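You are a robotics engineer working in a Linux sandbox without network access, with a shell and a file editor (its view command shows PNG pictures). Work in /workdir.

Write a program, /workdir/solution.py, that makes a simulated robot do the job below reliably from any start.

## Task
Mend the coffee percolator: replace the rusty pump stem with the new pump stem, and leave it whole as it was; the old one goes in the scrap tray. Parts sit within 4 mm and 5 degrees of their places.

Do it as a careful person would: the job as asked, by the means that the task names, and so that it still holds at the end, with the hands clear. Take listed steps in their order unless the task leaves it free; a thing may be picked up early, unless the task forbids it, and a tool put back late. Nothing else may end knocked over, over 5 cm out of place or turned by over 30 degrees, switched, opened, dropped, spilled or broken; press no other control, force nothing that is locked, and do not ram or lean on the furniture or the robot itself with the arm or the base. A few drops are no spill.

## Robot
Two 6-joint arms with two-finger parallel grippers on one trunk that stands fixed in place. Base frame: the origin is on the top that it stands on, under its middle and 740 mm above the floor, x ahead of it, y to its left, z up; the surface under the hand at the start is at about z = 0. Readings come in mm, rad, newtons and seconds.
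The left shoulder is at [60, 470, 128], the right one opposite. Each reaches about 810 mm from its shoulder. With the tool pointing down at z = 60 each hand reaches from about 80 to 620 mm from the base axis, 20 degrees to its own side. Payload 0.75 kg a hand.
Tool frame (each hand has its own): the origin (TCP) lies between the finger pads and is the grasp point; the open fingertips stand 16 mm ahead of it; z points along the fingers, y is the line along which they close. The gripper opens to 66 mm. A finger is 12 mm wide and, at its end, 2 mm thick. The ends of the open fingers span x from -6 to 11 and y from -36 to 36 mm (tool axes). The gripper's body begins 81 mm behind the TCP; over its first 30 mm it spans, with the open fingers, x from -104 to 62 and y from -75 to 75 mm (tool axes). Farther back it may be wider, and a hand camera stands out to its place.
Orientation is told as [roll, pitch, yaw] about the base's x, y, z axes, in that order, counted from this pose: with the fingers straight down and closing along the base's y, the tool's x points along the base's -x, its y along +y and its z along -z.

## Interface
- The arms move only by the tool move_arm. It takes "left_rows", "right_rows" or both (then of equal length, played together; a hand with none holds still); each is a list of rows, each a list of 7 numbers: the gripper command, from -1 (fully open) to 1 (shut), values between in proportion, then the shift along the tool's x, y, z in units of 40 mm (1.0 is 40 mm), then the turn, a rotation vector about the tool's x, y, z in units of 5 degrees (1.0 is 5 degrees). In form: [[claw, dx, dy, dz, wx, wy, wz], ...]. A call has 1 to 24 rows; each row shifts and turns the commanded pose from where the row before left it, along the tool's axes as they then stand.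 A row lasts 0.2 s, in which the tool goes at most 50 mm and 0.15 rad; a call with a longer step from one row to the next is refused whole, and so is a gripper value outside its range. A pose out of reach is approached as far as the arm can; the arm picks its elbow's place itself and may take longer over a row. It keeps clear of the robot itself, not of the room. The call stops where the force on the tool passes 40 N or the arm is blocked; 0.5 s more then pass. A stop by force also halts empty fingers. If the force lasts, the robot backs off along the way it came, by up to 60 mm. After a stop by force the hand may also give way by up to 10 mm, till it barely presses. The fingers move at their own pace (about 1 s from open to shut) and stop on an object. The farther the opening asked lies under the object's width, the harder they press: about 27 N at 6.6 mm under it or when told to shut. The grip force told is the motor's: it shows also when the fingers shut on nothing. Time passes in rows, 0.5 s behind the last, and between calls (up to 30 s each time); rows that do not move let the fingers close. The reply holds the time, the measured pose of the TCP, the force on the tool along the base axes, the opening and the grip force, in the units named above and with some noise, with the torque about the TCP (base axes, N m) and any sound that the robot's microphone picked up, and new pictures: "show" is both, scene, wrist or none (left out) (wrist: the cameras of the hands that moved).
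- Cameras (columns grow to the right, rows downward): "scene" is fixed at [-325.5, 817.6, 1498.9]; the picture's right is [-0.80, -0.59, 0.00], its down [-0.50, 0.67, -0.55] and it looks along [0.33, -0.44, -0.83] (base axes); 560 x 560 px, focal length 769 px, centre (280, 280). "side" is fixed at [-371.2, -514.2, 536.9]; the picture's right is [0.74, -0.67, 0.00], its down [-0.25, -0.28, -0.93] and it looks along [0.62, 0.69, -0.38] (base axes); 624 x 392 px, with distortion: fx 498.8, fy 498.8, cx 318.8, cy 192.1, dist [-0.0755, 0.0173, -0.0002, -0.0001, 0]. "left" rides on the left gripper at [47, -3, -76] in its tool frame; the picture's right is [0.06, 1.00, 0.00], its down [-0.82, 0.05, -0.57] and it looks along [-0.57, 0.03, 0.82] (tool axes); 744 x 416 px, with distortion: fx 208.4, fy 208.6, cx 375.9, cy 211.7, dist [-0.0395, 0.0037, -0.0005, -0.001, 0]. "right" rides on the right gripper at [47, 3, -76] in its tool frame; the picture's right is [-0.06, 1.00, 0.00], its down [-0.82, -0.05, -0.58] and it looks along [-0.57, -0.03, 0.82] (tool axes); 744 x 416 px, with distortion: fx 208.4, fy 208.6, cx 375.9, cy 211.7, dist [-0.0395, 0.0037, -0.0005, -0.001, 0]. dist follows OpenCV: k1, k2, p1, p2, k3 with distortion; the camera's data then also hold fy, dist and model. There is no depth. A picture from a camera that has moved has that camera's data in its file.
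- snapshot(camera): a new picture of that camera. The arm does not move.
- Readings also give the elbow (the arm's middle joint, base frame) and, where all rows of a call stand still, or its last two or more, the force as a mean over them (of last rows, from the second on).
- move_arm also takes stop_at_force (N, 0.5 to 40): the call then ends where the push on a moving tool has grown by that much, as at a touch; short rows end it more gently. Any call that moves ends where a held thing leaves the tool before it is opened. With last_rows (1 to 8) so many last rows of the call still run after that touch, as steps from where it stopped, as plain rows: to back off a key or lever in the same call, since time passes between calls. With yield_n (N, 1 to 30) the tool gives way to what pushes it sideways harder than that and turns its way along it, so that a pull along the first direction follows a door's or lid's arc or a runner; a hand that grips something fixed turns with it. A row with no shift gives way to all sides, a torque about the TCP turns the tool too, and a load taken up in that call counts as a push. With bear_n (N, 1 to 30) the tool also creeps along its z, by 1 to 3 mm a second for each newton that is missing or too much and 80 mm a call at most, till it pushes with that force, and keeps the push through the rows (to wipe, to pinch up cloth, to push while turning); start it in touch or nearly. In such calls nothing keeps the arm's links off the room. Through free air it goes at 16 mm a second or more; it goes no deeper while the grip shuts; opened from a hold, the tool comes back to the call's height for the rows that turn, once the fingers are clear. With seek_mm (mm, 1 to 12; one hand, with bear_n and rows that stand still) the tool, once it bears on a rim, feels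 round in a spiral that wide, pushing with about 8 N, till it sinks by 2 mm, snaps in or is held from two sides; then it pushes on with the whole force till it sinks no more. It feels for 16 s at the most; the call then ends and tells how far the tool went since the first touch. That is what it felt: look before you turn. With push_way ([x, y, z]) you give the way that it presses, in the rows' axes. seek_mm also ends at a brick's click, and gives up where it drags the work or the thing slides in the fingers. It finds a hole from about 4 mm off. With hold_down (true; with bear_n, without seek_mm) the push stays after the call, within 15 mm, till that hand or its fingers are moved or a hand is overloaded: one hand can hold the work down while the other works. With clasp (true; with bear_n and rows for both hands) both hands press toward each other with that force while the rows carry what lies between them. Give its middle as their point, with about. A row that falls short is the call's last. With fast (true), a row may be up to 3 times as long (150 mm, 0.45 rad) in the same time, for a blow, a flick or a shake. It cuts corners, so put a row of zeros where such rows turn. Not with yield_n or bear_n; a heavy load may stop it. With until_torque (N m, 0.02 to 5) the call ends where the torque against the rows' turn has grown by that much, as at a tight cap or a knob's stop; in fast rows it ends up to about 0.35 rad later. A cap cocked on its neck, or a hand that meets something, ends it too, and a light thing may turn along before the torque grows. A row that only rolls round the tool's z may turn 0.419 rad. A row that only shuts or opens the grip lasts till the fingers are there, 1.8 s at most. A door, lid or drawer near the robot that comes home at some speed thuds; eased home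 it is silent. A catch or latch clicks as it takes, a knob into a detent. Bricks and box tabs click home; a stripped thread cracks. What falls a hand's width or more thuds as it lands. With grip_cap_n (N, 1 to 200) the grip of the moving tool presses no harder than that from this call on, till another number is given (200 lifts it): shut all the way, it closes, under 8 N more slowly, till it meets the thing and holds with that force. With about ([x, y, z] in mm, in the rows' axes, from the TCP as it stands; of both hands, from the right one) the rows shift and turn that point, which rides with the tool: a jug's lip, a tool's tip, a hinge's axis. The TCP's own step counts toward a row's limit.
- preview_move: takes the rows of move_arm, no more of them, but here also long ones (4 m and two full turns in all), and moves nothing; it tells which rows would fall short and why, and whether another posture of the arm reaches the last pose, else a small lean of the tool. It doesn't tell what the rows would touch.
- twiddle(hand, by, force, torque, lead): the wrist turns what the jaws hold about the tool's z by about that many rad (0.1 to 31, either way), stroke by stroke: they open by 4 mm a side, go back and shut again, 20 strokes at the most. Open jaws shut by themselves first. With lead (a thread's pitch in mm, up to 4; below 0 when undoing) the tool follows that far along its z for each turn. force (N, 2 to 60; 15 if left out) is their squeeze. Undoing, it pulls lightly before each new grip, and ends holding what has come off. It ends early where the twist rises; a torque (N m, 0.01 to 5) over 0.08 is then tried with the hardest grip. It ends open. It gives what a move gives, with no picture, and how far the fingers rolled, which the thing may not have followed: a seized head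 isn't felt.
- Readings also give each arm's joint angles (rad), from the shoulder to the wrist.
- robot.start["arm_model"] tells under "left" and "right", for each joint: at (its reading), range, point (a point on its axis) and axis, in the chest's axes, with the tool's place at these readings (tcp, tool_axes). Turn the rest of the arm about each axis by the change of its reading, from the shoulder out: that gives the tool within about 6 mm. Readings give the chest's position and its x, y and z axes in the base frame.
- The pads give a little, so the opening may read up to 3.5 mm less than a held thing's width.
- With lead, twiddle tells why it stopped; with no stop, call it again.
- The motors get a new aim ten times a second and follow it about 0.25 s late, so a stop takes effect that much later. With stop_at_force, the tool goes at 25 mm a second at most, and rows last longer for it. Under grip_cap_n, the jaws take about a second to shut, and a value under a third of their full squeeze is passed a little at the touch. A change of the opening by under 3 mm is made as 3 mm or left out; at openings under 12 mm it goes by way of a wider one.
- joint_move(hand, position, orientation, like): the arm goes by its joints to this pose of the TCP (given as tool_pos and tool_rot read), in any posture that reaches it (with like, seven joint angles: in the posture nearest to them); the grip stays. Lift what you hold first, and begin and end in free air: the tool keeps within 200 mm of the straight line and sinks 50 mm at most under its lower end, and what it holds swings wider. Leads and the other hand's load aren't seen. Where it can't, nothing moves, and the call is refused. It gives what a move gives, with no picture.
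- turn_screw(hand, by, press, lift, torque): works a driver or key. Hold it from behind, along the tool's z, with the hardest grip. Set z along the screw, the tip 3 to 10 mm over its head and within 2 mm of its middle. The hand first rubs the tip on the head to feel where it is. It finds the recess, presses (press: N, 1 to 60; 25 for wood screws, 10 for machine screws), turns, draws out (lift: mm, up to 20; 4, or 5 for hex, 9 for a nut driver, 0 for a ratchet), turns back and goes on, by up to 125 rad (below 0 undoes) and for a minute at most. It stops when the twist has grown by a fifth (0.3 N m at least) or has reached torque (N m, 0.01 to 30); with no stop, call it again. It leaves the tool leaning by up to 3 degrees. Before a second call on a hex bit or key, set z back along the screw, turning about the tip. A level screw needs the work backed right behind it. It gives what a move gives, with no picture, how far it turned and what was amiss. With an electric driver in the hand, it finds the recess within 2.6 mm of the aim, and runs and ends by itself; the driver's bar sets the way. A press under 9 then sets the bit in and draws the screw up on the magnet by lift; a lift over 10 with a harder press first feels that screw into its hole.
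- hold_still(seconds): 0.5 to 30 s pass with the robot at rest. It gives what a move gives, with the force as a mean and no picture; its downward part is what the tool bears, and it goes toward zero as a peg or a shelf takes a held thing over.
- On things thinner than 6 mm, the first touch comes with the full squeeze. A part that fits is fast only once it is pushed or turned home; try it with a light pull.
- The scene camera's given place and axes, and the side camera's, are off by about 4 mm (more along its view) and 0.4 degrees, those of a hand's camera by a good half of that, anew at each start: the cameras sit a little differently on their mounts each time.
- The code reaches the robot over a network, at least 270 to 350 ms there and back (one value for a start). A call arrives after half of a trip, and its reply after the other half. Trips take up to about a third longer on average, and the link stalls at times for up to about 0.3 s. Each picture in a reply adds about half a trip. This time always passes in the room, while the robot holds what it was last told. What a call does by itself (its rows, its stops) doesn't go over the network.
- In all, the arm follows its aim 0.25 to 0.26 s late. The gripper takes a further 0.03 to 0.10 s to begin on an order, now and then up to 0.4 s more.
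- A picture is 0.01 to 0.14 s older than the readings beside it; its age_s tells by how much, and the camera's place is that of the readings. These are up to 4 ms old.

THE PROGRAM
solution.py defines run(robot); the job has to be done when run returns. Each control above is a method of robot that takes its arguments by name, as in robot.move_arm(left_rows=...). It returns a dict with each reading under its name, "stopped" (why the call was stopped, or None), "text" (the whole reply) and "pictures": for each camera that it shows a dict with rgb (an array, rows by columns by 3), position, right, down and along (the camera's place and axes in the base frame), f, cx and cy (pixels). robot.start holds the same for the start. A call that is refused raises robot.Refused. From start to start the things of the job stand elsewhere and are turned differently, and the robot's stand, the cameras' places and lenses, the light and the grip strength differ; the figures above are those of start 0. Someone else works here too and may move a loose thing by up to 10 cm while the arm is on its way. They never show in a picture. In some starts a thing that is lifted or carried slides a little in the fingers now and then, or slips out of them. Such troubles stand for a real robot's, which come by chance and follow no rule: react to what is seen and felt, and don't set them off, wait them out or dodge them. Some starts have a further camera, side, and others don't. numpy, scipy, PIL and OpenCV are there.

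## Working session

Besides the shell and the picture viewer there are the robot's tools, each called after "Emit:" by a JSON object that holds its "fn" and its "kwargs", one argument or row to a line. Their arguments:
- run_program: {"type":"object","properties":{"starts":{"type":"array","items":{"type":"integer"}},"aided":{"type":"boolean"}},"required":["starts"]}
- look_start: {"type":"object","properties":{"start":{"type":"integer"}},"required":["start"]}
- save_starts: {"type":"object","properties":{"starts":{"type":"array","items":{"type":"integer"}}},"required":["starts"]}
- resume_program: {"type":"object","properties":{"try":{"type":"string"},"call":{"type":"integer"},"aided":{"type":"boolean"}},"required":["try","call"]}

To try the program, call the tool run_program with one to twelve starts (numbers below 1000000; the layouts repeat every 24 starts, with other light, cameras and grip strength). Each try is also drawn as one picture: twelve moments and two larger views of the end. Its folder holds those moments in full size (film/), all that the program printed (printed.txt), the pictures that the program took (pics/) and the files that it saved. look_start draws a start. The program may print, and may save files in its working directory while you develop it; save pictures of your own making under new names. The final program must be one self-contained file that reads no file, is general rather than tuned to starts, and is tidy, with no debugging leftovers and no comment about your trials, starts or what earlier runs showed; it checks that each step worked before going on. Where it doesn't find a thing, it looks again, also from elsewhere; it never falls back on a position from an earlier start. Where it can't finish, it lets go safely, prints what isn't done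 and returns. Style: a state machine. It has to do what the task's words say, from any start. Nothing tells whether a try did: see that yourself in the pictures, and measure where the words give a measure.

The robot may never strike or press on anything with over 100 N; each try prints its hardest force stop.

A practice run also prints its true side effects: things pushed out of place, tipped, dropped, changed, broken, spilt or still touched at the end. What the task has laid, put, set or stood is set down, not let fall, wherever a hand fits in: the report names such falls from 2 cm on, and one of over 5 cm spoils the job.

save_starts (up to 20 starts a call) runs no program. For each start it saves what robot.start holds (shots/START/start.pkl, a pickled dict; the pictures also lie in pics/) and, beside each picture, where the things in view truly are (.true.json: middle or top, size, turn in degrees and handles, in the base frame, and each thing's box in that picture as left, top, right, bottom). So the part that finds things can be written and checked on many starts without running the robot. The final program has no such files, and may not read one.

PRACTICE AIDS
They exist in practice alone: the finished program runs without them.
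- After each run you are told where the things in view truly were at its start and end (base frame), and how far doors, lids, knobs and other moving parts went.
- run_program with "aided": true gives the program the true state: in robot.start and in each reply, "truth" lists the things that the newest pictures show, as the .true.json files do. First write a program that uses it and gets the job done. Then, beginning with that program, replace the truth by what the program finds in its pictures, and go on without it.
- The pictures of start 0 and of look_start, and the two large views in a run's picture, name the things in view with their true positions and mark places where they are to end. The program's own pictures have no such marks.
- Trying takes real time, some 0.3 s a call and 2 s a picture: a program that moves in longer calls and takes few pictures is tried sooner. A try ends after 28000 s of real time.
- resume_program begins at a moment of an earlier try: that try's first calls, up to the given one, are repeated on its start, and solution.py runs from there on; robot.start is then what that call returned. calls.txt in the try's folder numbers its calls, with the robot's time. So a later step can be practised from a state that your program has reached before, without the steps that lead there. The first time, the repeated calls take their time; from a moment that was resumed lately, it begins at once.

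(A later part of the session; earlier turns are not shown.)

```bash
cd /workdir; cat src/30_arm.py src/35_things.py
```

```text
# ---------------------------------------------------------------- one arm with its hand and camera

FINGERS_DOWN = np.diag([-1.0, 1.0, -1.0])
TILTS = (10, 14, 18, 22, 26, 30, 35, 40)
FULL_OPENING, SHUT = 66.0, 1.0
BORNE = 12.0  # newtons upward that are more than the joints' friction
# The outline of a finger as its camera sees it, in tool axes, with y counted from the pad.
FINGER = np.array([[15.07, 18.36, -18.69], [9.06, 0.09, 16.04], [-0.95, -0.15, 15.4], [-23.72, 6.27, -45.63]])
FINGER_BACK = np.array([[-24.0, 8.0, -70.0], [25.0, 90.0, -62.0], [24.0, 62.0, -40.0], [18.0, 30.0, -27.0]])
# The hand's bulk as balls (x, y, z, radius); those of a finger with y counted from the pad.
FINGER_BALLS = np.array([[4, 2, 11, 5], [3, 5, -5, 10], [0, 10, -25, 16], [0, 20, -52, 27]], float)
BODY_BALLS = np.array([[x, y, -96, 15] for x in range(-89, 48, 17) for y in range(-60, 61, 20)]
                      + [[50, 0, -84, 22], [0, 0, -150, 50], [0, 0, -205, 50]], float)


class Bearing(namedtuple("Bearing", "place axes skew floor")):
    """What was learnt in one posture: how the hand is truly turned against its readings, and the table's height."""

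    def distance(self, place, axes):
        return apart(self.place, place) + 100 * np.linalg.norm(self.axes - axes)


class Trouble(Exception):
    """A step did not work."""


class Short(Trouble):
    """An arm did not get all the way."""


def clearance(tcp, axes, opening, posts):
    """How near the hand comes to upright posts (x, y, radius, top)."""
    finger = FINGER_BALLS + (0, opening / 2, 0, 0)
    balls = np.r_[finger, finger * (1, -1, 1, 1), BODY_BALLS]
    middles = (tcp + balls[:, :3] @ axes.T)[:, None]
    beside, above = apart(middles, posts) - posts[:, 2], middles[..., 2] - posts[:, 3]
    gaps = np.where((beside > 0) & (above > 0), np.hypot(beside, above), np.maximum(beside, above))
    return (gaps - balls[:, 3:]).min()


def squeezed(pose, flat=False):
    """How a pose in the hand turns about the TCP as the pads shut: on the part's faces if flat, else on its sides."""
    pads = np.array([0.0, 1.0, 0.0])
    axis = pads * np.sign(pose.axis[1]) if flat else unit(pose.axis * (1 - pads))
    return Pose(turn_onto(pose.axis, axis) @ pose.foot, axis)


class Arm:
    """Poses are those read, but turned about the TCP by the hand's skew, so that upright things look upright."""

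    def __init__(self, robot, side):
        self.robot, self.side = robot, side
        model = robot.start["arm_model"][side]
        joints = np.array(model["point"], float)
        self.shoulder = joints[1] + robot.start["chest position"]
        self.length = np.linalg.norm(joints[3] - joints[1]) + np.linalg.norm(joints[5] - joints[3])
        self.hand_length = np.linalg.norm(model["tcp"] - joints[5])
        self.home = self.shoulder + (230, 0, 190)
        self.skew, self.floor, self.bearings = np.eye(3), 0.0, []
        self.lens = self.lens_axes = None
        self.lens_measured = self.loaded = False
        self.claw = -1.0
        self.read(robot.start)
        self.aim = (self.tcp, self.read_axes)

    def read(self, reply):
        self.tcp = np.array(reply[self.side + "_tool_pos"], float)
        self.read_axes = Rotation.from_euler("xyz", reply[self.side + "_tool_rot"]).as_matrix() @ FINGERS_DOWN
        self.opening, self.lift = reply[self.side + "_grip_width"], reply[self.side + "_wrist_force"][2]

    @property
    def axes(self):
        return self.read_axes @ self.skew

    def to_hand(self, pose):
        return Pose(self.axes.T @ (pose.foot - self.tcp), self.axes.T @ pose.axis)

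    def from_hand(self, pose):
        return Pose(self.tcp + self.axes @ pose.foot, self.axes @ pose.axis)

    # -- seeing

    def look(self):
        """A picture from the hand's camera, with the fingers masked."""
        picture = self.play([self.still_row()], show="wrist")["pictures"][self.side]
        if not self.lens_measured:
            self.lens = self.read_axes.T @ (picture["position"] - self.tcp)
            self.lens_axes = View.axes_of(picture) @ self.read_axes
            self.measure_lens(picture)
        view = View(picture, self.lens, self.lens_axes)
        for sign in (-1, 1):
            corners = (np.r_[FINGER, FINGER_BACK] + (0, self.opening / 2, 0)) * (1, sign, 1)
            cv2.fillPoly(view.clear, [np.rint(view.pixel(corners)).astype(np.int32)], 0)
        view.clear = cv2.erode(view.clear, np.ones((7, 7), np.uint8))
        return self.orient(view)

    def orient(self, view):
        view.position, view.axes = self.tcp + self.axes @ self.lens, self.lens_axes @ self.axes.T
        return view

    def measure_lens(self, picture):
        """Mend the camera's place on the hand, from where it sees the fingers."""
        view = View(picture, self.lens, self.lens_axes)
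        sides = np.diff(FINGER, axis=0)
        points = (FINGER[:-1, None] + sides[:, None] * np.linspace(0.12, 0.88, 12)[:, None]).reshape(-1, 3)
        points, tangents = points + (0, self.opening / 2, 0), np.repeat(sides, 12, 0)
        points, tangents = np.r_[points * (1, -1, 1), points], np.r_[tangents * (1, -1, 1), tangents]
        error = np.zeros(3)
        for reach in (16, 12, 8, 5, 3, 2):
            pixels = view.pixel(points - error)
            normals = unit(view.pixel(points - error + 0.01 * tangents) - pixels)[:, ::-1] * (1, -1)
            normals[len(points) // 2:] *= -1
            misses = view.edges(pixels, normals, np.tile(LIGHTER, (len(points), 1)), reach)
            used = np.isfinite(misses)
            error, left = robust_step(lambda e: (view.pixel(points[used] - e) * normals[used]).sum(1), error,
                                      misses[used], np.zeros(3), np.full(3, 3.0), max(0.8, 0.6 * reach))
        if (abs(left) < 0.8).sum() > 0.7 * len(points):
            self.lens, self.lens_measured = self.lens + error, True

    def level(self, view, pose, height):
        """Learn from a thing known to stand upright at this height over the table; returns its mended pose."""
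        in_hand = self.to_hand(pose)
        self.skew = self.read_axes.T @ turn_onto(pose.axis, UP) @ self.axes
        pose = self.from_hand(in_hand)
        self.floor = pose.foot[2] - height
        self.bearings = [b for b in self.bearings if b.distance(pose.foot, self.axes) > 80]
        self.bearings.append(Bearing(pose.foot, self.axes, self.skew, self.floor))
        self.orient(view)
        return pose

    def recall(self, place, axes):
        """Take up what was learnt in the posture most like this one."""
        if self.bearings:
            _, _, self.skew, self.floor = min(self.bearings, key=lambda b: b.distance(place, axes))

    # -- reach

    def attitude(self, place, tilt, swing=0.0):
        """Tool axes with the fingers leaning by tilt degrees away from the shoulder, then swung about the vertical."""
        way = np.asarray(place)[:2] - self.shoulder[:2]
        heading = np.degrees(np.arctan2(way[1], way[0])) + swing
        return Rotation.from_euler("yz", [-tilt, heading], degrees=True).as_matrix() @ FINGERS_DOWN

    def wrist(self, tcp, axes):
        return tcp - self.hand_length * axes[:, 2] - self.shoulder

    def reaches(self, tcp, axes):
        """Whether the elbow stays bent, the wrist in front of the shoulder and its three joints in their range."""
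        wrist = self.wrist(tcp, axes)
        span = np.linalg.norm(wrist)
        if span > self.length - 18 or wrist @ unit((tcp - self.shoulder) * (1, 1, 0)) < 140:
            return False
        slope = np.arcsin(wrist[2] / span) - np.arccos(span / self.length)
        outward = unit(wrist * (1, 1, 0))
        forearm = np.cos(slope) * outward + np.sin(slope) * UP
        hinge = unit(np.cross(forearm, axes[:, 2]))
        return (angle_between(np.cross(UP, outward), hinge) < 115 and 18 < angle_between(forearm, axes[:, 2]) < 119
                and angle_between(hinge, axes[:, 1]) < 160)

    def within_reach(self, tcp, axes):
        """The nearest place to tcp, at the same height, that the wrist can serve."""
        wrist = self.wrist(tcp, axes)
        room = np.sqrt(max((self.length - 8) ** 2 - wrist[2] ** 2, 0))
        return tcp - unit(wrist * (1, 1, 0)) * max(np.linalg.norm(wrist[:2]) - room, 0)

    def viewpoint(self, place, axes, z):
        """Where the TCP has to be, at height z, for its camera to have place well in view."""
        lens, line = axes @ self.lens, axes @ (-0.21, 0.0, 0.98)
        return at_height(place - lens + line * (z + lens[2] - place[2]) / line[2], z)

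    # -- moving

    def still_row(self):
        return [self.claw, 0, 0, 0, 0, 0, 0]

    def rows_to(self, tcp, read_axes, pace):
        (start, axes), rows = self.aim, []
        twist = Rotation.from_matrix(axes.T @ read_axes).as_rotvec()
        count = int(max(1, np.ceil(np.linalg.norm(tcp - start) / pace), np.ceil(np.linalg.norm(twist) / 0.11)))
        for k in range(count):
            shift = (axes @ turn(twist * k / count)).T @ (tcp - start) / count
            rows.append([self.claw, *(shift / 40).tolist(), *(np.degrees(twist) / count / 5).tolist()])
        self.aim = (tcp, read_axes)
        return rows

    def play(self, rows, show="none", **options):
        """Run rows and return the last reply. Any stop but an expected touch is trouble."""
        for first in range(0, len(rows), 24):
            reply = self.robot.move_arm(**{self.side + "_rows": rows[first:first + 24]}, show=show, **options)
            self.read(reply)
            stopped = reply["stopped"] or ""
            if stopped or "short" in reply["text"]:
                self.aim = (self.tcp, self.read_axes)
                if options and "as much as was asked" in stopped:
                    break
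                raise (Trouble if stopped else Short)(f"the {self.side} arm {stopped or 'fell short'}")
        if self.loaded and self.opening < SHUT:
            raise Trouble(f"the {self.side} hand lost what it held")
        return reply

    def follow(self, poses, pace):
        """Go through the poses; one that the arm only just falls short of counts as passed."""
        poses = [(self.within_reach(tcp, axes), axes) for tcp, axes in poses]
        while poses:
            try:
                self.play([row for tcp, axes in poses for row in self.rows_to(tcp, axes, pace)])
                return
            except Short:
                near = [np.linalg.norm(self.tcp - tcp) < 30 and np.linalg.norm(self.read_axes - axes) < 0.2
                        for tcp, axes in poses]
                if not any(near):
                    raise
                poses = poses[near.index(True) + 1:]

    def travel(self, tcp, axes, over, pace=36.0):
        """Up to the height over, across, and down to tcp."""
        self.recall(tcp, axes)
        (here, turned), read_axes = self.aim, axes @ self.skew.T
        poses = [(at_height(here, over), turned)] if here[2] < over - 5 else []
        poses += [(at_height(tcp, over), read_axes)] if tcp[2] < over - 5 else []
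        self.follow(poses + [(tcp, read_axes)], pace)

    def rise(self, z):
        if self.aim[0][2] < z:
            self.follow([(at_height(self.aim[0], z), self.aim[1])], 14.0)

    def hang(self, place, z):
        """Rise to z and bring the hand over place, with its fingers hanging down."""
        tilt = next((tilt for tilt in TILTS if self.reaches(at_height(place, z), self.attitude(place, tilt))), TILTS[-1])
        self.travel(at_height(place, z), self.attitude(place, tilt), over=z, pace=25.0)

    def nudge(self, shift, axes=None):
        """Move by shift from where the hand is; the aim keeps its lead over the soft joints."""
        aim_axes = self.aim[1] if axes is None else axes @ self.axes.T @ self.aim[1]
        self.follow([(self.aim[0] + shift, aim_axes)], 10.0)

    def glide(self, point, goal, axes=None, within=1.5, spare=3.0):
        """Bring a point of the hand down goal's axis to its foot, in ever shorter steps that each mend the course.

        Something may hold the hand up within spare of the goal."""
        idle, before = 0, np.inf
        for _ in range(16):
            miss = goal.foot - self.tcp - self.axes @ point
            left = -miss @ goal.axis
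            aside = miss + left * goal.axis
            idle += left < 1
            held_up, before = self.lift > BORNE and before - left < 0.5, left
            if left < 1 and (np.linalg.norm(aside) < within or idle > 4) or held_up and left < spare:
                return
            if held_up:
                break
            if axes is not None and left > 12:
                self.nudge(aside + (self.axes - axes) @ point - (0.5 * left + 1.5) * goal.axis, axes)
            else:
                self.nudge(aside - np.clip(left, 0, 0.5 * max(left, 0) + 1.5) * goal.axis)
        raise Trouble(f"the {self.side} hand does not get down")

    def feel(self, shift, force=6.0):
        """Move by shift at the most; tells whether something was touched."""
        rows = self.rows_to(self.aim[0] + shift, self.aim[1], 3.0)
        return bool(self.play(rows, stop_at_force=force)["stopped"])

    def set_opening(self, opening):
        self.claw = float(np.clip(1 - 2 * opening / FULL_OPENING, -1, 1))

    def grip(self, opening):
        self.loaded = False
        self.set_opening(opening)
        self.play([self.still_row()] * 2)
        return self.opening

    def go_home(self):
        if apart(self.tcp, self.home) > 30 or self.tcp[2] < self.home[2] - 40:
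            self.travel(self.home, self.attitude(self.home, 10), over=max(self.aim[0][2], 270 if self.loaded else 230))


# ---------------------------------------------------------------- what is known of the things and the table

Where = Enum("Where", "POT TABLE TRAY HAND LOST")
CLEAR = 160.0  # with its underside at this height a carried part passes over the open pot and a standing stem
LEANING, TOPPLED = 12.0, 48.0  # degrees from which a part counts as leaning on something, and as fallen over


# How a part is dealt with once it has fallen over. leans: those at which it may come to rest; pinches: (radius, height)
# of the points where it can be taken from the side; flat: whether the fingers then close along its axis; slants: the
# angles at which they may come; opening: how wide; least: what they read at the least on it; tipping: up to which lean
# it rights itself when it is let go.
Fallen = namedtuple("Fallen", "shape leans pinches flat slants opening least tipping")
FALLEN_LID = Fallen(LID_FALLEN, (0, 10, 20, 30, 40, 139), [(48, 7)], True, (-20, -10, 0, 10, 20), 44, 1, 55)
FALLEN_SPREADER = Fallen(SPREADER_FALLEN, (0, 10, 20, 30, 45, 60, 120, 135, 162, 178), [(41, 1.5)], True,
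                         (-45, -30, -15, 0, 15, 30, 45), 26, 1, 55)
FALLEN_BASKET = Fallen(BASKET_FALLEN, (0, 10, 20, 30, 40, 50, 88, 166, 178), [(41, 20)], True, (-10, 0, 10), 64, 20, 50)
FALLEN_STEM = Fallen(STEM_FALLEN, (0, 15, 70, 80, 90, 100, 110), [(0, 76), (0, 96), (0, 36)], False,
                     (-36, -24, -12, 0, 12, 24), 30, 5, 30)


@dataclass(eq=False)
class Thing:
    name: str
    shape: Shape
    spread: float           # how far it stands out from its middle
    score: Callable = None  # how much places look like it from afar, as it stands before it is handled
    where: Where = Where.LOST
    pose: Pose = None       # where it was last seen; in the hand's axes while it is held


@dataclass(eq=False)
class Part(Thing):
    colour: str = "metal"
    fallen: Fallen = None
    seat: float = 0.0       # height of its underside in the percolator
    mouth: float = 0.0      # height of its underside where it may first meet something on its way in
    grip: float = 0.0       # height of the TCP over its underside when it is held
    width: float = 0.0      # what the fingers then read
    opening: float = 0.0    # how wide they come for it
    seated: bool = False
    grasp: Pose = None      # its pose in the hand when it was taken, or after it last slid
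    gathered: bool = False  # whether it is held from the side, to be stood up
    failures: int = 0

    def stands(self):
        return self.where in (Where.TABLE, Where.TRAY) and self.pose.lean() < LEANING


@dataclass
class Search:
    """How far the search for a thing has got."""
    rounds: int = 0
    leads: tuple = ()       # places still to be looked at in this round
    tried: tuple = ()


class Missing(Trouble):
    """A thing has to be sought."""

    def __init__(self, thing, why="is not where it was"):
        super().__init__(f"the {thing.name} {why}")
        self.thing = thing


class Table:
    """Where the pictures show bare table, and where something unknown may stand."""

    def __init__(self, views, things):
        self.places = grid((250, 0), 700, 10)
        square = (int(np.sqrt(len(self.places))),) * 2
        bare = np.max([view.share("table", self.places[:, None])[0] for view in views], 0) > 0.5
        bare = ndimage.binary_closing(bare.reshape(square))
        known = np.min([apart(self.places, thing.pose.foot) - thing.spread for thing in things], 0) < 30
        unknown = ndimage.binary_opening(~bare & ~known.reshape(square), iterations=2)
        self.bare_round = ndimage.distance_transform_edt(bare).ravel() * 10
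        self.open_round = ndimage.distance_transform_edt(~unknown) * 10
        border = self.places[(unknown & ~ndimage.binary_erosion(unknown)).ravel()]
        self.posts = np.c_[border[:, :2], np.tile((5.0, 265.0), (len(border), 1))]

    def openness(self, places):
        """How far places are from anything unknown."""
        cells = np.clip(np.rint((places - self.places[0]) / 10).astype(int), 0, len(self.open_round) - 1)
        return self.open_round[cells[..., 0], cells[..., 1]]
```

```bash
cd /workdir; cat src/40_job.py
```

```text
# ---------------------------------------------------------------- the job

State = Enum("State", "SURVEY PLAN SEARCH TAKE PARK SCRAP FIT INSPECT GATHER STAND RECOVER FINISH END")
SWINGS = (0, 20, -20, 40, -40, 65, -65, 90, -90)
SWEEP = [(170, -130), (170, 130), (370, 0), (370, -230), (370, 230), (370, -460), (370, 460), (10, -220), (10, 220)]
TRUNK = (-10.0, 0.0, 45.0, 900.0)
TRAY_FLOOR = 4.0
FREE_AIR = 240.0  # a height of the TCP at which the hand can turn any way
MOST_VIEWS = 14  # how many pictures are kept for the map of the table
WIDE_LOOK, FIRST_LOOK, NEXT_LOOK = Slack(130, 6, 4), Slack(50, 6, 4), Slack(10, 2, 2)


class Job:
    """A state machine: each state's method does one step, checks it and names the next state."""

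    def __init__(self, robot):
        self.robot = robot
        self.arms = [Arm(robot, "left"), Arm(robot, "right")]
        self.pot = Thing("pot", POT, 108, pot_score)
        self.tray = Thing("scrap tray", None, 110, tray_score)
        self.lid = Part("lid", LID, 55, where=Where.POT, colour="blue", fallen=FALLEN_LID,
                        seat=118, mouth=125, grip=39, width=27.9, opening=56, seated=True)
        self.spreader = Part("spreader", SPREADER, 45, where=Where.POT, fallen=FALLEN_SPREADER,
                             seat=100, mouth=122, grip=21.5, width=18.6, opening=38)
        self.basket = Part("basket", BASKET, 44, where=Where.POT, fallen=FALLEN_BASKET,
                           seat=60, mouth=122, grip=40, width=16.3, opening=34)
        self.old = Part("rusty stem", STEM, 25, where=Where.POT, colour="rust", fallen=FALLEN_STEM,
                        seat=4, grip=98, width=8.1, opening=32)
        self.new = Part("new stem", STEM, 25, stem_score, fallen=FALLEN_STEM,
                        seat=4, mouth=30, grip=98, width=8.1, opening=38)
        self.parts = [self.lid, self.spreader, self.basket, self.old, self.new]
        self.views, self.first_round, self.table, self.tray_walls, self.bad_spots = [], [], None, [], []
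        self.searches = defaultdict(Search)
        self.arm, self.tilt = self.arms[0], TILTS[0]
        self.part = self.sought = self.spot = self.trouble = None
        self.troubles = 0

    def run(self):
        state = State.SURVEY
        while state is not State.END:
            try:
                state = getattr(self, state.name.lower())()
            except (Trouble, self.robot.Refused) as trouble:
                print(f"Trouble at {state.name}: {trouble}")
                self.trouble, self.troubles = trouble, self.troubles + 1
                state = State.RECOVER if self.troubles <= 25 else State.END if state is State.FINISH else State.FINISH
        undone = [] if self.old.where is Where.TRAY else ["the rusty stem is not in the scrap tray"]
        undone += [f"the {part.name} is not in its place" for part in self.parts[::-1]
                   if part is not self.old and not part.seated]
        print("Not done: " + "; ".join(undone) if undone else "Done: the percolator is mended.")

    # -- the states

    def survey(self):
        """Look round with the arms where they start and with the arms out of the way."""
        self.views = [arm.look() for arm in self.arms]
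        self.views += [View(self.robot.start["pictures"][name]) for name in self.room_cameras()]
        self.first_round = self.look_round()
        self.views += self.first_round
        return State.PLAN

    def plan(self):
        """Choose the next part, the hand for it and where it goes."""
        part = self.part = self.next_part()
        if part is None:
            return State.FINISH
        self.sought = next((t for t in (self.pot, self.tray, self.new, part) if t.where is Where.LOST), None)
        if self.sought:
            return State.SEARCH
        if self.table is None:
            self.table, self.views = Table(self.views, (self.pot, self.tray, self.new)), []
        held = part.where is Where.HAND
        if held and part.gathered:
            return State.STAND
        if part.where in (Where.TABLE, Where.TRAY) and not part.stands():
            if part.pose.lean() > TOPPLED or self.best_hand(self.all_hands(), [part.pose])[0] > 100:
                return State.GATHER
        hands = [(self.arm, self.tilt)] if held else self.all_hands()
        source = [] if held else [part.pose]
        if part is self.old:
            goal, then = upright(self.tray.pose.foot, TRAY_FLOOR), State.SCRAP
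        elif self.old.where is Where.TRAY and not (held and part.failures % 3 == 2):
            goal, then = upright(self.pot.pose.foot, part.seat), State.FIT
        else:
            goal, then = None, State.PARK
        if goal is not None:
            easiest = self.best_hand(self.all_hands(), [goal])[0]
            if easiest == np.inf:
                print(f"No hand reaches the place of the {part.name}.")
                return State.FINISH
            cost, arm, tilt = self.best_hand(hands, source + [goal])
            if cost == np.inf or not held and tilt > max(26, easiest + 6):
                self.spot, then = self.free_spot(self.arms, self.tilt if held else 26), State.PARK
                cost, arm, tilt = self.best_hand(hands, source + [upright(self.spot)])
        else:
            cost, arm, tilt = self.best_hand(hands, source)
            self.spot = self.free_spot([arm], tilt)
        if cost == np.inf:
            raise Trouble(f"no hand reaches the {part.name}")
        self.arm, self.tilt = arm, tilt
        return then if held else State.TAKE

    def search(self):
        """Look for a thing at the next of its likely places, from close by."""
        thing = self.sought
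        search = self.searches[thing]
        while not search.leads:
            if search.rounds == 5:
                print(f"The {thing.name} is nowhere that a hand could take it from.")
                return State.FINISH
            search.rounds += 1
            search.leads = self.likely_places(thing, search.rounds)
        place, *search.leads = search.leads
        search.tried += (place,)
        arm = self.view_place(place, loaded_first=search.rounds == 1)
        if arm:
            view = self.look(arm)
            if self.table is None:
                self.views = self.views[:MOST_VIEWS] + [view]
            if not self.recognise(arm, view, thing, place):
                hints = self.hints(thing, [(view, None)], 0.4)
                hints = [p for p in hints if apart(search.tried, p).min() > 45 and apart(place, p) < 260]
                search.leads = hints[:len(search.tried) < 8 * search.rounds] + search.leads
        return State.PLAN

    def take(self):
        """Close in on the part, looking three times, grip it and lift it."""
        arm, part = self.arm, self.part
        planned = part.pose
        self.clear_way(arm)
        arm.set_opening(part.opening)
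        above = planned.point(part.grip + 75)
        arm.travel(at_height(above, max(above[2], 150)), self.stance(arm, self.tilt, planned)[1], over=210)
        self.see(part, FIRST_LOOK)
        if apart(part.pose.foot, planned.foot) > 30:
            return State.PLAN
        axes = self.stance(arm, self.tilt, part.pose)[1]
        for rise in (46, 22):
            arm.nudge(part.pose.point(part.grip + rise) - arm.tcp, axes)
            self.see(part, NEXT_LOOK)
        arm.glide(np.zeros(3), Pose(part.pose.point(part.grip), part.pose.axis))
        grasp = squeezed(arm.to_hand(part.pose))
        if abs(arm.grip(0) - part.width) > 2.5:
            arm.grip(part.opening)
            raise Missing(part)
        part.pose = part.grasp = grasp
        part.where, part.seated, part.gathered, part.score, arm.loaded = Where.HAND, False, False, None, True
        self.searches.clear()
        arm.rise(self.carry_height())
        self.look(arm)
        part.grasp = part.pose
        return State.PLAN

    def park(self):
        """Stand the part on the chosen spot of the table."""
        self.set_down(upright(self.spot), Where.TABLE)
        return State.PLAN

    def scrap(self):
        """Stand the rusty stem in the middle of the tray."""
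        arm, planned = self.arm, self.tray.pose.foot
        axes = self.upright_axes(upright(planned, TRAY_FLOOR))
        self.clear_way(arm)
        arm.travel(arm.viewpoint(planned, axes, self.carry_height()), axes, self.carry_height(), pace=25.0)
        if not self.recognise(arm, self.look(arm), self.tray, planned):
            raise Missing(self.tray)
        if apart(self.tray.pose.foot, planned) < 35:
            self.set_down(upright(self.tray.pose.foot, TRAY_FLOOR), Where.TRAY)
        return State.PLAN

    def fit(self):
        """Lower the part into the pot, over the stem where it goes on one, and let go when it sits."""
        arm, part = self.arm, self.part
        seat = upright(self.pot.pose.foot, part.seat)
        self.clear_way(arm)
        axes = self.upright_axes(seat)
        arm.travel(at_height(seat.foot, CLEAR) - axes @ part.pose.foot, axes, self.carry_height(), pace=25.0)
        self.see_pot_past_part()
        if apart(self.pot.pose.foot, seat.foot) > 35:
            return State.PLAN
        for height in (100, 60) if part is self.new else (part.mouth + 15,):
            arm.glide(part.pose.foot, self.way_in(height), self.upright_axes(seat))
            if height > 90 and part is not self.lid:
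                self.see_rim(arm, self.look(arm), Slack(4, 1, 0.05), least=70)
        arm.glide(part.pose.foot, self.way_in(part.mouth + 5), within=0.7)
        if part in (self.basket, self.spreader):
            if arm.feel(-15 * UP, 7.0):
                raise Trouble(f"the {part.name} did not find the stem")
            arm.glide(part.pose.foot, Pose(self.pot.pose.point(part.seat + 4), UP), within=1.0, spare=20)
        self.touch_down(self.pot.pose.point(part.seat)[2], 7 if part is self.new else 3.5)
        self.let_go(Where.POT)
        return State.INSPECT

    def inspect(self):
        """Measure how the part sits in the pot; one that is off is taken out and fitted again."""
        part = self.part
        self.see(part, Slack(8, 3, 3))
        seat = self.pot.pose.point(part.seat)
        off = max(apart(part.pose.point(height), seat) for height in (0, part.shape.height))
        allowed = 2.6 if part.failures < 2 else 3.6
        part.seated = max(off, abs(part.pose.foot[2] - seat[2])) < allowed and part.pose.lean() < allowed
        if not part.seated:
            raise Trouble(f"the {part.name} sits {off:.1f} mm off")
        return State.PLAN

    def gather(self):
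        """Pick up a part that has fallen over, from the side."""
        part = self.part
        holds = list(islice(filter(self.can_stand, self.side_holds()[:40]), part.failures % 4 + 1))
        if not holds:
            raise Missing(part, "cannot be picked up as it seems to lie")
        arm, point, axes = holds[-1]
        self.arm = arm
        self.clear_way(arm)
        arm.set_opening(part.fallen.opening)
        arm.hang(point, FREE_AIR)
        arm.travel(point - 90 * axes[:, 2], axes, over=FREE_AIR)
        for back, slack in ((45, Slack(30, 10, 8)), (25, Slack(10, 4, 4))):
            before = part.pose
            self.see(part, slack)
            swing = turn_onto(before.axis, part.pose.axis)
            point = part.shape.middle(part.pose) + swing @ (point - part.shape.middle(before))
            axes = swing @ axes
            tcp = self.off_the_table(point, axes)
            arm.nudge(tcp - back * axes[:, 2] - arm.tcp, axes)
        arm.glide(np.zeros(3), Pose(tcp - 14 * axes[:, 2], -axes[:, 2]))
        if arm.feel(19 * axes[:, 2]):
            arm.nudge(3 * UP)
        grasp = squeezed(arm.to_hand(part.pose), part.fallen.flat)
        if arm.grip(0) < part.fallen.least:
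            arm.grip(part.fallen.opening)
            arm.nudge(-40 * axes[:, 2])
            arm.hang(arm.tcp, FREE_AIR)
            part.failures += 1
            raise Missing(part, "got away from the fingers")
        part.pose, part.where, part.gathered, arm.loaded = grasp, Where.HAND, True, True
        self.searches.clear()
        arm.rise(arm.tcp[2] + 60)
        arm.hang(arm.tcp, FREE_AIR)
        return State.PLAN

    def stand(self):
        """Put a gathered part down as nearly upright as the hand can, and let it settle."""
        arm, part = self.arm, self.part
        spot = self.free_spot([arm], TILTS[0])
        self.bad_spots.append(spot)
        ways = self.ways_to_stand(arm, part.pose, spot)
        if not ways:
            raise Trouble(f"the {part.name} cannot be stood up there")
        tcp, axes = ways[part.failures % min(len(ways), 4)]
        self.clear_way(arm)
        arm.hang(spot, FREE_AIR)
        arm.travel(tcp + (arm.floor + 25) * UP, axes, over=FREE_AIR, pace=25.0)
        if not arm.feel(-45 * UP):
            raise Trouble(f"nothing bears the {part.name}")
        self.bad_spots.pop()
        arm.grip(part.fallen.opening)
        part.pose, part.where, part.failures = upright(spot), Where.LOST, 0
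        arm.nudge(-55 * axes[:, 2])
        arm.rise(FREE_AIR)
        arm.hang(spot, FREE_AIR)
        return State.PLAN

    def recover(self):
        """After trouble: find out what the hand holds, get it up into free air, and note what has to be sought."""
        arm, part = self.arm, self.part
        if isinstance(self.trouble, Missing):
            self.trouble.thing.where = Where.LOST
        elif part:
            part.failures += 1
        if part and part.where is Where.HAND:
            arm.loaded = arm.grip(0) >= SHUT
            if not arm.loaded:
                part.pose, part.where, part.failures = upright(arm.from_hand(part.pose).foot), Where.LOST, 0
                arm.grip(part.width + 16)
        arm.rise(self.carry_height() if arm.loaded else 210)
        if arm.axes[2, 2] > -0.7:
            arm.hang(arm.tcp, FREE_AIR)
        if arm.loaded:
            self.look(arm)
        return State.PLAN

    def finish(self):
        """Put down what is still held and take the hands clear."""
        self.troubles = np.inf
        self.bad_spots.clear()
        if self.arm.loaded:
            spot = self.free_spot([self.arm], self.tilt)
            if self.part.gathered:
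                self.arm.hang(spot, FREE_AIR)
            else:
                self.arm.travel(at_height(spot, self.carry_height()), self.upright_axes(upright(spot)), self.carry_height())
            self.arm.feel(-(FREE_AIR + 30) * UP)
            self.arm.grip(self.part.opening)
        for arm in self.arms:
            arm.go_home()
        return State.END

    # -- choosing

    def next_part(self):
        if self.old.where is not Where.TRAY:
            return next((part for part in self.parts[:3] if not part.stands()), self.old)
        return next((part for part in (self.new, self.basket, self.spreader, self.lid) if not part.seated), None)

    def all_hands(self):
        return [(arm, tilt) for arm in self.arms for tilt in TILTS]

    def best_hand(self, hands, poses):
< truncated lines 312-395 >
...th)
                twist = Rotation.from_matrix(arm.attitude(spot, 10).T @ axes).magnitude()
                ways += [(pose.lean() + 2 * max(12 - gap, 0) + 6 * twist, (tcp, axes))] * bool(gap > 2)
        return [way for _, way in sorted(ways, key=lambda way: way[0])]

    def free_spot(self, arms, tilt):
        """A clear place on the table for the part, which these arms reach; better one with no other thing on the way."""
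        part, table = self.part, self.table
        places, low = table.places, part.shape is not STEM
        start = self.arm.tcp if part.where is Where.HAND else part.pose.foot
        gaps = [table.bare_round - part.spread - 30, places[:, 0] - 110, apart(places, (0, 0)) - 160]
        gaps += [apart(places, arm.shoulder) - 235 for arm in self.arms]
        gaps += [apart(places, spot) - 80 for spot in self.bad_spots]
        ways = start + np.linspace(0.3, 1, 8)[:, None, None] * (places - start)
        costs = 4 * np.maximum(140 - table.openness(places), 0) + 8 * np.maximum(90 - table.openness(ways).min(0), 0)
        costs += np.max([apart(places, arm.shoulder) for arm in arms], 0) * (0.5 if len(arms) == 1 else 3)
        costs += apart(places, start) * (len(arms) == 1)
        for thing in self.others():
            room = thing.spread + part.spread
            gaps.append(apart(places, thing.pose.foot) - room - 20)
            tall = thing.shape in (POT, STEM) and low
            costs += 6 * np.maximum((60 if tall else 20) - gaps[-1], 0)
            if thing is not self.pot:
                costs += 2.5 * np.maximum(room - apart(ways, thing.pose.foot).min(0), 0)
        fitting = np.min(gaps, 0) > 0
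        for place in places[fitting][np.argsort(costs[fitting])]:
            tcp = at_height(place, CLEAR + part.grip)
            if all(arm.reaches(tcp, arm.attitude(place, tilt if arm is self.arm else 26)) for arm in arms):
                return place
        raise Trouble(f"there is no clear place for the {part.name}")

    # -- finding

    def room_cameras(self):
        return [name for name in ("scene", "side") if name in self.robot.start["pictures"]]

    def look_round(self):
        for arm in self.arms:
            arm.go_home()
        views = [View(self.robot.snapshot(camera=name)["pictures"][name]) for name in self.room_cameras()]
        return views + [self.look(arm) for arm in self.arms]

    def likely_places(self, thing, search_round):
        """Where the thing was last; where a look round suggests; all over the table; then the first two again."""
        if search_round in (1, 4):
            return [] if thing.pose is None else [thing.pose.foot] + [self.pot.pose.foot] * (thing.score is None)
        if search_round == 3:
            return [np.array([x, y, 0.0]) for x, y in SWEEP]
        if thing.pose is None and search_round == 2:
            return self.hints(thing, [(view, None) for view in self.views], 0.3)[:4]
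        return self.hints(thing, zip(self.look_round(), self.first_round), 0.3)[:4]

    def hints(self, thing, views, least):
        """Places that look like the thing, the likeliest first. Each view comes with an earlier one like it, or None."""
        places = grid((250, 0), 620, max(7, thing.spread / 8) if thing.score else 12)
        places = places[(abs(places[:, 0] - 260) < 420) & (apart(places, (0, 0)) > 75)]
        known = [other for other in self.others() if other not in (self.tray, thing)]
        for other in known:
            places = places[apart(places, other.pose.foot) > other.shape.radius + 10]
        if thing.score:
            scores = [thing.score(view, places) for view, _ in views]
        else:
            places = places[self.table.openness(places) > 0]
            discs = [(at_height(other.pose.foot, max(height, 20)), UP, radius + 8)
                     for other in known for height, radius in other.shape.solids]
            score = partial(litter_score, places=places, colour=thing.colour, discs=discs)
            scores = [score(view) - (np.maximum(score(earlier), 0) if earlier else 0) for view, earlier in views]
        found = [peak for of_view in scores for peak in peaks(places, of_view, least, 90)]
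        found = [place for _, place in sorted(found, key=lambda peak: -peak[0])]
        return [place for k, place in enumerate(found) if all(apart(place, other) > 60 for other in found[:k])]

    def view_place(self, place, loaded_first):
        """Bring a hand's camera over a place; returns its arm, or None if none gets there."""
        for tilt in TILTS:
            for arm in sorted(self.arms, key=lambda a: (a.loaded != loaded_first, apart(a.shoulder, place))):
                axes, z = arm.attitude(place, tilt), self.carry_height() if arm.loaded else 260
                tcp = arm.viewpoint(at_height(place, 60), axes, z) + 60 * arm.loaded * axes[:, 1]
                if arm.reaches(tcp, axes) and clearance(tcp, axes, FULL_OPENING, np.array([TRUNK])) > 0:
                    self.clear_way(arm)
                    if not arm.loaded:
                        arm.set_opening(FULL_OPENING)
                    arm.travel(tcp, axes, over=z)
                    return arm
        return None

    def recognise(self, arm, view, thing, place):
        """Tell whether the picture shows the thing near place, and note how it stands."""
        if thing is self.pot:
            return self.see_rim(arm, view, WIDE_LOOK, place=place, least=45 if arm.loaded else 70)
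        if thing is self.tray:
            corners = tray_corners(view, place)
            if corners is not None:
                thing.pose, thing.where = upright(corners.mean(0)), Where.TABLE
                self.tray_walls = np.linspace(corners, np.roll(corners, 1, 0), 16, endpoint=False).reshape(-1, 2)
            return corners is not None
        floor = at_height(place, arm.floor)
        seen = sight(view, thing.shape, [upright(place, arm.floor)], WIDE_LOOK)
        if not (self.is_sighted(thing, seen) and seen.pose.lean() < LEANING and self.could_be(thing, view, seen.pose)):
            if thing.pose is not None and apart(place, self.pot.pose.foot) < 150 and self.find_in_pot(arm, view, thing):
                return True
            if thing.grasp is None:
                return False
            seen = sight(view, thing.fallen.shape, thing.shape.resting(floor, thing.fallen.leans), Slack(48, 8, 8))
            if seen.support < 0.72 or seen.points < 70 or not self.could_be(thing, view, seen.pose):
                return False
        thing.pose = seen.pose if seen.pose.lean() >= LEANING else upright(seen.pose.foot, seen.pose.foot[2])
        ends = [(thing.pose.foot, thing.spread), (thing.pose.point(thing.shape.height), 5)][:1 + (thing.pose.lean() > 0)]
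        thing.where = Where.TRAY if all(in_tray(view, *end) for end in ends) else Where.TABLE
        return True

    def find_in_pot(self, arm, view, part):
        """Tell whether the part is in the pot or on it, perhaps askew."""
        self.see_rim(arm, view, Slack(20, 4, 0.05), least=45)
        stem = part.shape is STEM
        heights = [part.seat] if stem else np.arange(part.seat, 137, 6)
        guesses = [pose for z in heights for pose in leaning(Pose(self.pot.pose.point(z), UP), (8, 16, 24), 0)]
        seen = sight(view, STEM_IN_POT if stem else part.shape, guesses, Slack(36, 0.5 if stem else 4, 4))
        if not self.is_sighted(part, seen) or apart(seen.pose.foot, self.pot.pose.foot) > (32 if stem else 55):
            return False
        part.pose, part.where = seen.pose, Where.POT
        return True

    def is_sighted(self, part, seen):
        return seen.support > 0.7 and seen.points > 40 and (seen.holes > 30 or not part.shape.holes)

    def could_be(self, part, view, pose):
        """Whether what shows at this pose has the part's colour, rests on the table and is no other known thing."""
        share, shown = view.share(part.colour, part.shape.inside(pose))
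        others = [t for t in (self.pot, *self.parts) if t.where in (Where.TABLE, Where.TRAY) and t is not part]
        return (share > 0.22 * max(shown, 0.5) and abs(part.shape.lowest(pose)) < 30
                and all(apart(t.shape.middle(t.pose), part.shape.middle(pose)) > 0.8 * t.shape.radius for t in others))

    # -- seeing from close by

    def look(self, arm):
        """A picture from a hand. If that holds a part, measure how it sits there and mask it."""
        view, part = arm.look(), self.part
        if arm.loaded and not part.gathered:
            grasp = arm.from_hand(part.grasp)
            seen = sight(view, part.shape, [grasp], Slack(4, 1.5, 2))
            if seen.support < 0.75:
                turns = [turn(np.radians(angle) * arm.axes[:, 1]) for angle in (0, -6, 6, -12, 12, -19, 19, -27, 27)]
                guesses = [Pose(arm.tcp + t @ (grasp.point(-slide) - arm.tcp), t @ grasp.axis)
                           for slide in range(-4, 29, 4) for t in turns]
                slid = sight(view, part.shape, guesses, Slack(6, 2.5, 3))
                if slid.support > max(seen.support + 0.1, 0.6):
                    seen, part.grasp = slid, arm.to_hand(slid.pose)
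            if seen.support > 0.6:
                part.pose = arm.to_hand(seen.pose)
            pose = arm.from_hand(part.pose)
            view.discs = part.shape.discs(pose, 2.0)
        return view

    def see_rim(self, arm, view, slack, least, place=None):
        """Measure the pot by its rim, or by the lid while that is on; tells whether enough of it showed."""
        foot = at_height(self.pot.pose.foot if place is None else place, arm.floor)
        shape, height = (LID, self.lid.seat) if self.lid.seated else (POT, 0)
        seen = sight(view, shape, [Pose(foot + height * UP, UP)], slack)
        if seen.support < 0.76 or seen.points < least:
            return False
        pose = arm.level(view, seen.pose, height) if slack.lean > 1 and seen.points > 100 else seen.pose
        self.move_pot(upright(pose.foot, pose.foot[2] - height))
        return True

    def move_pot(self, pose):
        for part in self.parts:
            if part.where is Where.POT:
                old = part.pose or Pose(pose.point(part.seat), UP)
                part.pose = Pose(old.foot + pose.foot - (self.pot.pose or pose).foot, old.axis)
        self.pot.pose, self.pot.where = pose, Where.TABLE

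    def see_pot_past_part(self):
        """Measure the pot from over it. Where the held part hides the rim, look past it from either side."""
        arm = self.arm
        if self.part is not self.lid and self.see_rim(arm, self.look(arm), Slack(25, 4, 0.05), least=70):
            return
        found, across = [], unit(arm.axes[:, 1] * (1, 1, 0))
        for shift in (48, -96):
            arm.nudge(shift * across)
            if self.see_rim(arm, self.look(arm), Slack(25, 1, 0.05), least=45):
                found.append(self.pot.pose.foot)
        if not found or apart(found[0], found[-1]) > 15:
            raise Missing(self.pot)
        self.move_pot(Pose(np.mean(found, 0), UP))
        arm.nudge((self.pot.pose.foot - arm.from_hand(self.part.pose).foot) * (1, 1, 0))

    def see(self, part, slack):
        """Measure a part that stands in the pot or on the table, from over it."""
        arm = self.arm
        view = arm.look()
        if part.stands():
            height = TRAY_FLOOR if part.where is Where.TRAY else 0.0
            seen = sight(view, part.shape, [upright(part.pose.foot, arm.floor + height)], slack)
            if not self.is_sighted(part, seen) or seen.pose.lean() > LEANING or not self.could_be(part, view, seen.pose):
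                raise Missing(part)
            part.pose = arm.level(view, seen.pose, height)
        elif part.where is Where.POT:
            rim = part is self.lid and not part.seated or self.see_rim(arm, view, slack, least=60)
            if part.shape is STEM:
                seen = sight(view, STEM_IN_POT, [part.pose], Slack(10, 0.5, 2))
            else:
                seen = sight(view, part.shape, [part.pose], slack._replace(reach=min(slack.reach, 20)))
            if not self.is_sighted(part, seen):
                raise Missing(part if rim else self.pot)
            part.pose = seen.pose
        else:
            seen = sight(view, part.fallen.shape, leaning(part.pose, [slack.lean], part.shape.height / 2), slack)
            if seen.support < 0.65 or seen.points < 35:
                raise Missing(part)
            part.pose = seen.pose
        return view

    # -- handling

    def clear_way(self, arm):
        for other in self.arms:
            if other is not arm:
                other.go_home()

    def carry_height(self):
        return CLEAR + np.linalg.norm(self.part.pose.foot)

    def upright_axes(self, pose):
        """Tool axes that hold the part upright at this pose."""
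        axes = self.stance(self.arm, self.tilt, pose)[1]
        return turn_onto(axes @ self.part.pose.axis, UP) @ axes

    def way_in(self, height):
        """The line down which the part goes in: that of the stem's tip where it is threaded on it, else the pot's."""
        under = {self.basket: self.new, self.spreader: self.basket}.get(self.part)
        middle = under.pose.point(self.part.mouth - under.seat) if under else self.pot.pose.foot
        return upright(middle, self.pot.pose.point(height)[2])

    def touch_down(self, level, allowed):
        """Lower the part till something bears it, which has to be at about this level."""
        arm, part = self.arm, self.part
        for force in (6.0, 12.0):
            if not arm.feel(-(max(arm.from_hand(part.pose).foot[2] - level, 0) + 18) * UP, force):
                raise Trouble(f"nothing bears the {part.name}")
            if arm.from_hand(part.pose).foot[2] - level > allowed:
                self.look(arm)
            if arm.from_hand(part.pose).foot[2] - level <= allowed:
                return
        raise Trouble(f"the {part.name} rests on something")

    def let_go(self, where):
        arm, part = self.arm, self.part
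        foot = arm.from_hand(part.pose).foot
        arm.grip(part.width + 16)
        self.searches.clear()
        part.pose, part.where = upright(foot, self.pot.pose.point(part.seat)[2] if where is Where.POT else foot[2]), where
        arm.rise(foot[2] + part.shape.height + 55)

    def set_down(self, pose, where):
        """Stand the part on the table or in the tray, and see that it stands there."""
        arm, part = self.arm, self.part
        axes = self.upright_axes(pose)
        self.clear_way(arm)
        arm.travel(pose.point(40) - axes @ part.pose.foot, axes, self.carry_height(), pace=25.0)
        self.bad_spots.append(pose.foot)
        self.touch_down(pose.foot[2] + arm.floor, 12)
        self.bad_spots.pop()
        self.let_go(where)
        view = self.see(part, Slack(14, 4, 3))
        part.where = Where.TRAY if in_tray(view, part.pose.foot, part.spread) else Where.TABLE


def run(robot):
    Job(robot).run()
```

```bash
cd /workdir; sed -n 305,400p src/40_job.py; cat dev/hook.py dev/drop.py; ls
```

```text
            return next((part for part in self.parts[:3] if not part.stands()), self.old)
        return next((part for part in (self.new, self.basket, self.spreader, self.lid) if not part.seated), None)

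    def all_hands(self):
        return [(arm, tilt) for arm in self.arms for tilt in TILTS]

    def best_hand(self, hands, poses):
        """The cost, arm and tilt with which the part is best handled at all these poses."""
        costs = [tilt + sum(self.stance(arm, tilt, p)[0] + apart(p.foot, arm.shoulder) / 200 for p in poses)
                 for arm, tilt in hands]
        return min(costs), *hands[int(np.argmin(costs))]

    def others(self):
        """The things that stand on the table, but for the part in question."""
        return [t for t in (self.pot, self.tray, *self.parts) if t.where is Where.TABLE and t is not self.part]

    def posts_near(self, place, handle=True):
        """What the hand has to keep clear of, as upright posts; the pot's handle may stand out to any side."""
        posts = [TRUNK, *self.table.posts[apart(self.table.posts, place) < 260]]
        for thing in self.others():
            x, y, _ = thing.pose.foot
            if thing is self.pot and apart(place, thing.pose.foot) < 55:
                posts += [(x + dx, y + dy, 2, POT.height) for dx, dy, _ in circle(52, 48)]
            elif thing is self.tray:
                posts += [(*wall, 4, 30) for wall in self.tray_walls]
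            else:
                radius = 12 if thing.shape is STEM else thing.spread if handle else thing.shape.radius
                posts.append((x, y, radius, thing.shape.height))
        return np.array(posts)

    def stance(self, arm, tilt, pose):
        """The cost and the tool axes of the best way to hold the part at this pose."""
        part, posts, best = self.part, self.posts_near(pose.foot), (np.inf, None)
        tcp = pose.point(part.grip)
        posts = np.r_[posts, [(0, 0, 2000, part.shape.lowest(pose) - 8)]]
        lean = np.eye(3) if part.shape is STEM else turn_onto(UP, pose.axis)
        for swing in SWINGS:
            axes = lean @ arm.attitude(pose.foot, tilt, swing)
            if arm.reaches(tcp, axes) and arm.reaches(at_height(tcp, CLEAR + part.grip), axes):
                cost = abs(swing) / 4 + 2 * max(8 - clearance(tcp, axes, part.opening, posts), 0)
                best = min(best, (cost, axes), key=lambda b: b[0])
            if best[0] <= abs(swing) / 4:
                break
        return best if best[1] is not None else (np.inf, arm.attitude(pose.foot, tilt))

    def off_the_table(self, point, axes):
        """The TCP for pinching the fallen part at this point, raised so far that the hand clears the table."""
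        part = self.part
        table = np.array([(0, 0, 2000, part.shape.lowest(part.pose) - 1)])
        return point + max(2 - clearance(point, axes, part.fallen.opening, table), 0) * UP

    def side_holds(self):
        """The ways to pinch the fallen part, the best first: each as the arm, the point and the tool axes."""
        part, pose, holds = self.part, self.part.pose, []
        hard, soft = (self.posts_near(part.shape.middle(pose), handle) for handle in (False, True))
        for out, (radius, height), slant, sign in product(pose.place(circle(1.0, 24)) - pose.foot, part.fallen.pinches,
                                                          part.fallen.slants, (1, -1)):
            tangent = np.cross(pose.axis, out)
            z = turn(np.radians(slant) * tangent) @ -out
            y = sign * (np.cross(z, tangent) if part.fallen.flat else tangent)
            point, axes = pose.point(height) + radius * out, np.c_[np.cross(y, z), y, z]
            tcp = self.off_the_table(point, axes)
            path = [tcp - back * z for back in (0, 45, 90)]
            if z[2] > -0.5 or tcp[2] - point[2] > 14 or min(clearance(p, axes, part.fallen.opening, hard) for p in path) < 0:
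                continue
            cost = 2 * max(10 - clearance(tcp, axes, part.fallen.opening, hard), 0) + tcp[2] - point[2]
            cost += 0.3 * max(-clearance(tcp, axes, part.fallen.opening, soft), 0) + 6 * part.fallen.pinches.index((radius, height))
            cost += 0.15 * abs(slant) if part.fallen.flat else 0.3 * slant + 6 * (axes[:, 0] @ pose.axis > 0)
            for arm in self.arms:
                if all(arm.reaches(p, axes) for p in (*path, at_height(path[-1], FREE_AIR))):
                    twist = Rotation.from_matrix(arm.attitude(point, 10).T @ axes).magnitude()
                    holds.append((cost + 6 * twist + apart(point, arm.shoulder) / 100, (arm, point, axes)))
        return [hold for _, hold in sorted(holds, key=lambda hold: hold[0])]

    def can_stand(self, hold):
        """Whether the fallen part could be stood up from this hold."""
        (arm, point, axes), pose = hold, self.part.pose
        grasp = Pose(axes.T @ (pose.foot - self.off_the_table(point, axes)), axes.T @ pose.axis)
        return bool(self.ways_to_stand(arm, squeezed(grasp, self.part.fallen.flat), self.free_spot([arm], TILTS[0])))

    def ways_to_stand(self, arm, grasp, spot):
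        """The TCPs and tool axes with which the gathered part rests on the spot and rights itself, the best first."""
        part, ways = self.part, []
        posts = np.r_[self.posts_near(spot), [(0, 0, 2000, 0)]]
        for tilt, swing, roll in product(range(30, 80, 5), range(-120, 121, 15), (0, 90, -90, 180)):
            axes = arm.attitude(spot, tilt, swing) @ turn(np.radians(roll) * UP)
            pose = Pose(axes @ grasp.foot, axes @ grasp.axis)
            tcp = at_height(spot - part.shape.middle(pose), -part.shape.lowest(pose))
            path = (tcp, tcp - 55 * axes[:, 2], at_height(tcp, FREE_AIR))
            if pose.lean() < part.fallen.tipping and all(arm.reaches(p, axes) for p in path):
                gap = min(clearance(p, axes, part.fallen.opening, posts) for p in path)
                twist = Rotation.from_matrix(arm.attitude(spot, 10).T @ axes).magnitude()
                ways += [(pose.lean() + 2 * max(12 - gap, 0) + 6 * twist, (tcp, axes))] * bool(gap > 2)
        return [way for _, way in sorted(ways, key=lambda way: way[0])]

    def free_spot(self, arms, tilt):


# ================= development hooks (not in the final file)
import pickle as _pk, traceback as _tb, sys as _sys
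np.set_printoptions(suppress=True, precision=1, linewidth=220)
_print = print
_log = open('log.txt', 'w')
def print(*a, **k):
    _print(*a, file=_log, flush=True)
    if a and str(a[0]).startswith(('Not done', 'Traceback', 'Done', 'Trouble')): _print(str(a[0]).replace('; the commanded pose is now the measured one', '')[:1500])
_S = dict(n=0, truth=None, t=0, calls=0, k=0)
def _name(shape):
    return next((k for k, v in globals().items() if v is shape and k.isupper()), '?')
_sight = sight
def sight(view, shape, guesses, slack):
    r = _sight(view, shape, guesses, slack)
    _S['k'] += 1; tag = '%03d' % _S['k']
    print(f'   #{tag} pic{getattr(view,"n","?")} {_name(shape)} r{slack.reach:.0f} g{len(guesses)} sup {r.support:.2f} n {r.points} h {r.holes} foot {r.pose.foot} d {r.pose.foot - guesses[0].foot} lean {np.degrees(r.pose.axis[:2])}')
    _pk.dump(dict(n=getattr(view,"n",None), position=view.position, axes=view.axes, clear=np.packbits(view.clear), discs=view.discs, shape=_name(shape), expected=tuple(guesses[0]), guesses=[tuple(g) for g in guesses], slack=tuple(slack), reach=slack.reach, result=tuple(r.pose), support=r.support, truth=_S['truth']), open(f'f_{tag}.pkl', 'wb'))
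    return r
_vinit = View.__init__
def _vi(self, picture, *a, **k):
    _vinit(self, picture, *a, **k)
    if '_n' not in picture:
        _S['n'] += 1; picture['_n'] = _S['n']
        _pk.dump({k: (x if k != 'rgb' else cv2.imencode('.png', np.ascontiguousarray(x))[1]) for k, x in picture.items()}, open('p_%03d.pkl' % _S['n'], 'wb'))
    self.n = picture['_n']
View.__init__ = _vi
def _true():
    return [(x['name'].split()[0][:5]+x['name'].split()[-1][:4], [int(c) for c in x['centre']], x['tilt']) for x in _S['truth'] or [] if 'centre' in x and x['name'] not in ('leaflet',)]
class _Robot:
    def __init__(s, r): s.r = r; s.start = r.start; s.Refused = r.Refused
    def __getattr__(s, name):
        f = getattr(s.r, name)
        def g(**k):
            o = f(**k)
            if name != 'preview_move': _S['calls'] += 1
            if 'truth' in o and o['truth']: _S['truth'] = o['truth']
            if 'time' in o: _S['t'] = o['time']; _S['o'] = o
            extra = [l for l in o['text'].split('\n') if not l.startswith(('time', 'left_', 'right_', 'chest', 'taken', 'truth', 'left joints', 'right joints', 'every row'))]
            if extra or o['stopped']: print('   !!', name, [e[:30] if e.endswith('as far along as the tool got') else e[:400] for e in extra])
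            return o
        return g
_play = Arm.play
def _pl(self, rows, **k):
    try: return _play(self, rows, **k)
    finally:
        if k.get('show') != 'wrist': print(f'  c{_S["calls"]} t{_S["t"]} {self.side[0]} n{len(rows)} tcp {self.tcp} lag {self.tcp - self.aim[0]} F {np.array(_S["o"][self.side + "_wrist_force"])} w {self.opening} rot {np.degrees(Rotation.from_matrix(self.read_axes @ self.aim[1].T).as_rotvec())} skew {np.degrees(Rotation.from_matrix(self.skew).as_rotvec())[:2]}')
Arm.play = _pl
def _wrap(name):
    f = getattr(Job, name)
    def g(self):
        if name != 'plan': print('>>', name.upper(), getattr(self.sought if name == 'search' else self.part, 'name', ''), self.arm.side, 'tilt', self.tilt, 'spot', self.spot)
        try: return f(self)
        finally:
            if name != 'plan' and _S['truth']: print('   TRUE', _true())
    setattr(Job, name, g)
for _n in State:
    if _n.name != 'END': _wrap(_n.name.lower())
_run = run
def run(robot):
    try: _run(_Robot(robot))
    except Exception: print(_tb.format_exc())
    import resource; print('RSS', resource.getrusage(resource.RUSAGE_SELF).ru_maxrss // 1024, 'cpu', resource.getrusage(resource.RUSAGE_SELF).ru_utime)

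# deliberate drops, for testing
_D = dict(n=0, rng=None)
_play2 = Arm.play
def _dropping(self, rows, **k):
    if _D['rng'] is None: _D['rng'] = np.random.default_rng(int(abs(self.robot.start['left_tool_pos'][0] * 1000 + self.robot.start['right_tool_pos'][1] * 77 + DROP_SEED)))
    fr = _sys._getframe(1); names = []
    while fr: names.append(fr.f_code.co_name); job = fr.f_locals.get('self') if fr.f_code.co_name == 'run' and 'self' in fr.f_locals else locals().get('job'); fr = fr.f_back
    if self.loaded and not k and len(rows) >= 5 and 'travel' in names and _D['n'] < DROP_MAX and job.part.name in DROP_PARTS and _D['rng'].random() < DROP_P:
        _D['n'] += 1
        n = int(_D['rng'].integers(1, min(len(rows) - 1, 21)))
        rows = [list(r) for r in rows[:n + 3]]
        for r in rows[n:]: r[0] = 1 - 2 * (self.opening + 10) / 66
        o = self.robot.move_arm(**{self.side + '_rows': rows}, show='none'); self.read(o); self.aim = (self.tcp, self.read_axes)
        o = self.robot.hold_still(seconds=1.5)
        o = self.robot.snapshot(camera='scene')
        print('DROP', job.part.name, 'row', n, 'tcp', self.tcp, [t for t in _true()])
        raise Trouble('dropped on purpose')
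    return _play2(self, rows, **k)
Arm.play = _dropping
__pycache__
dev
pics
runs
shots
solution.py
src
start0
```

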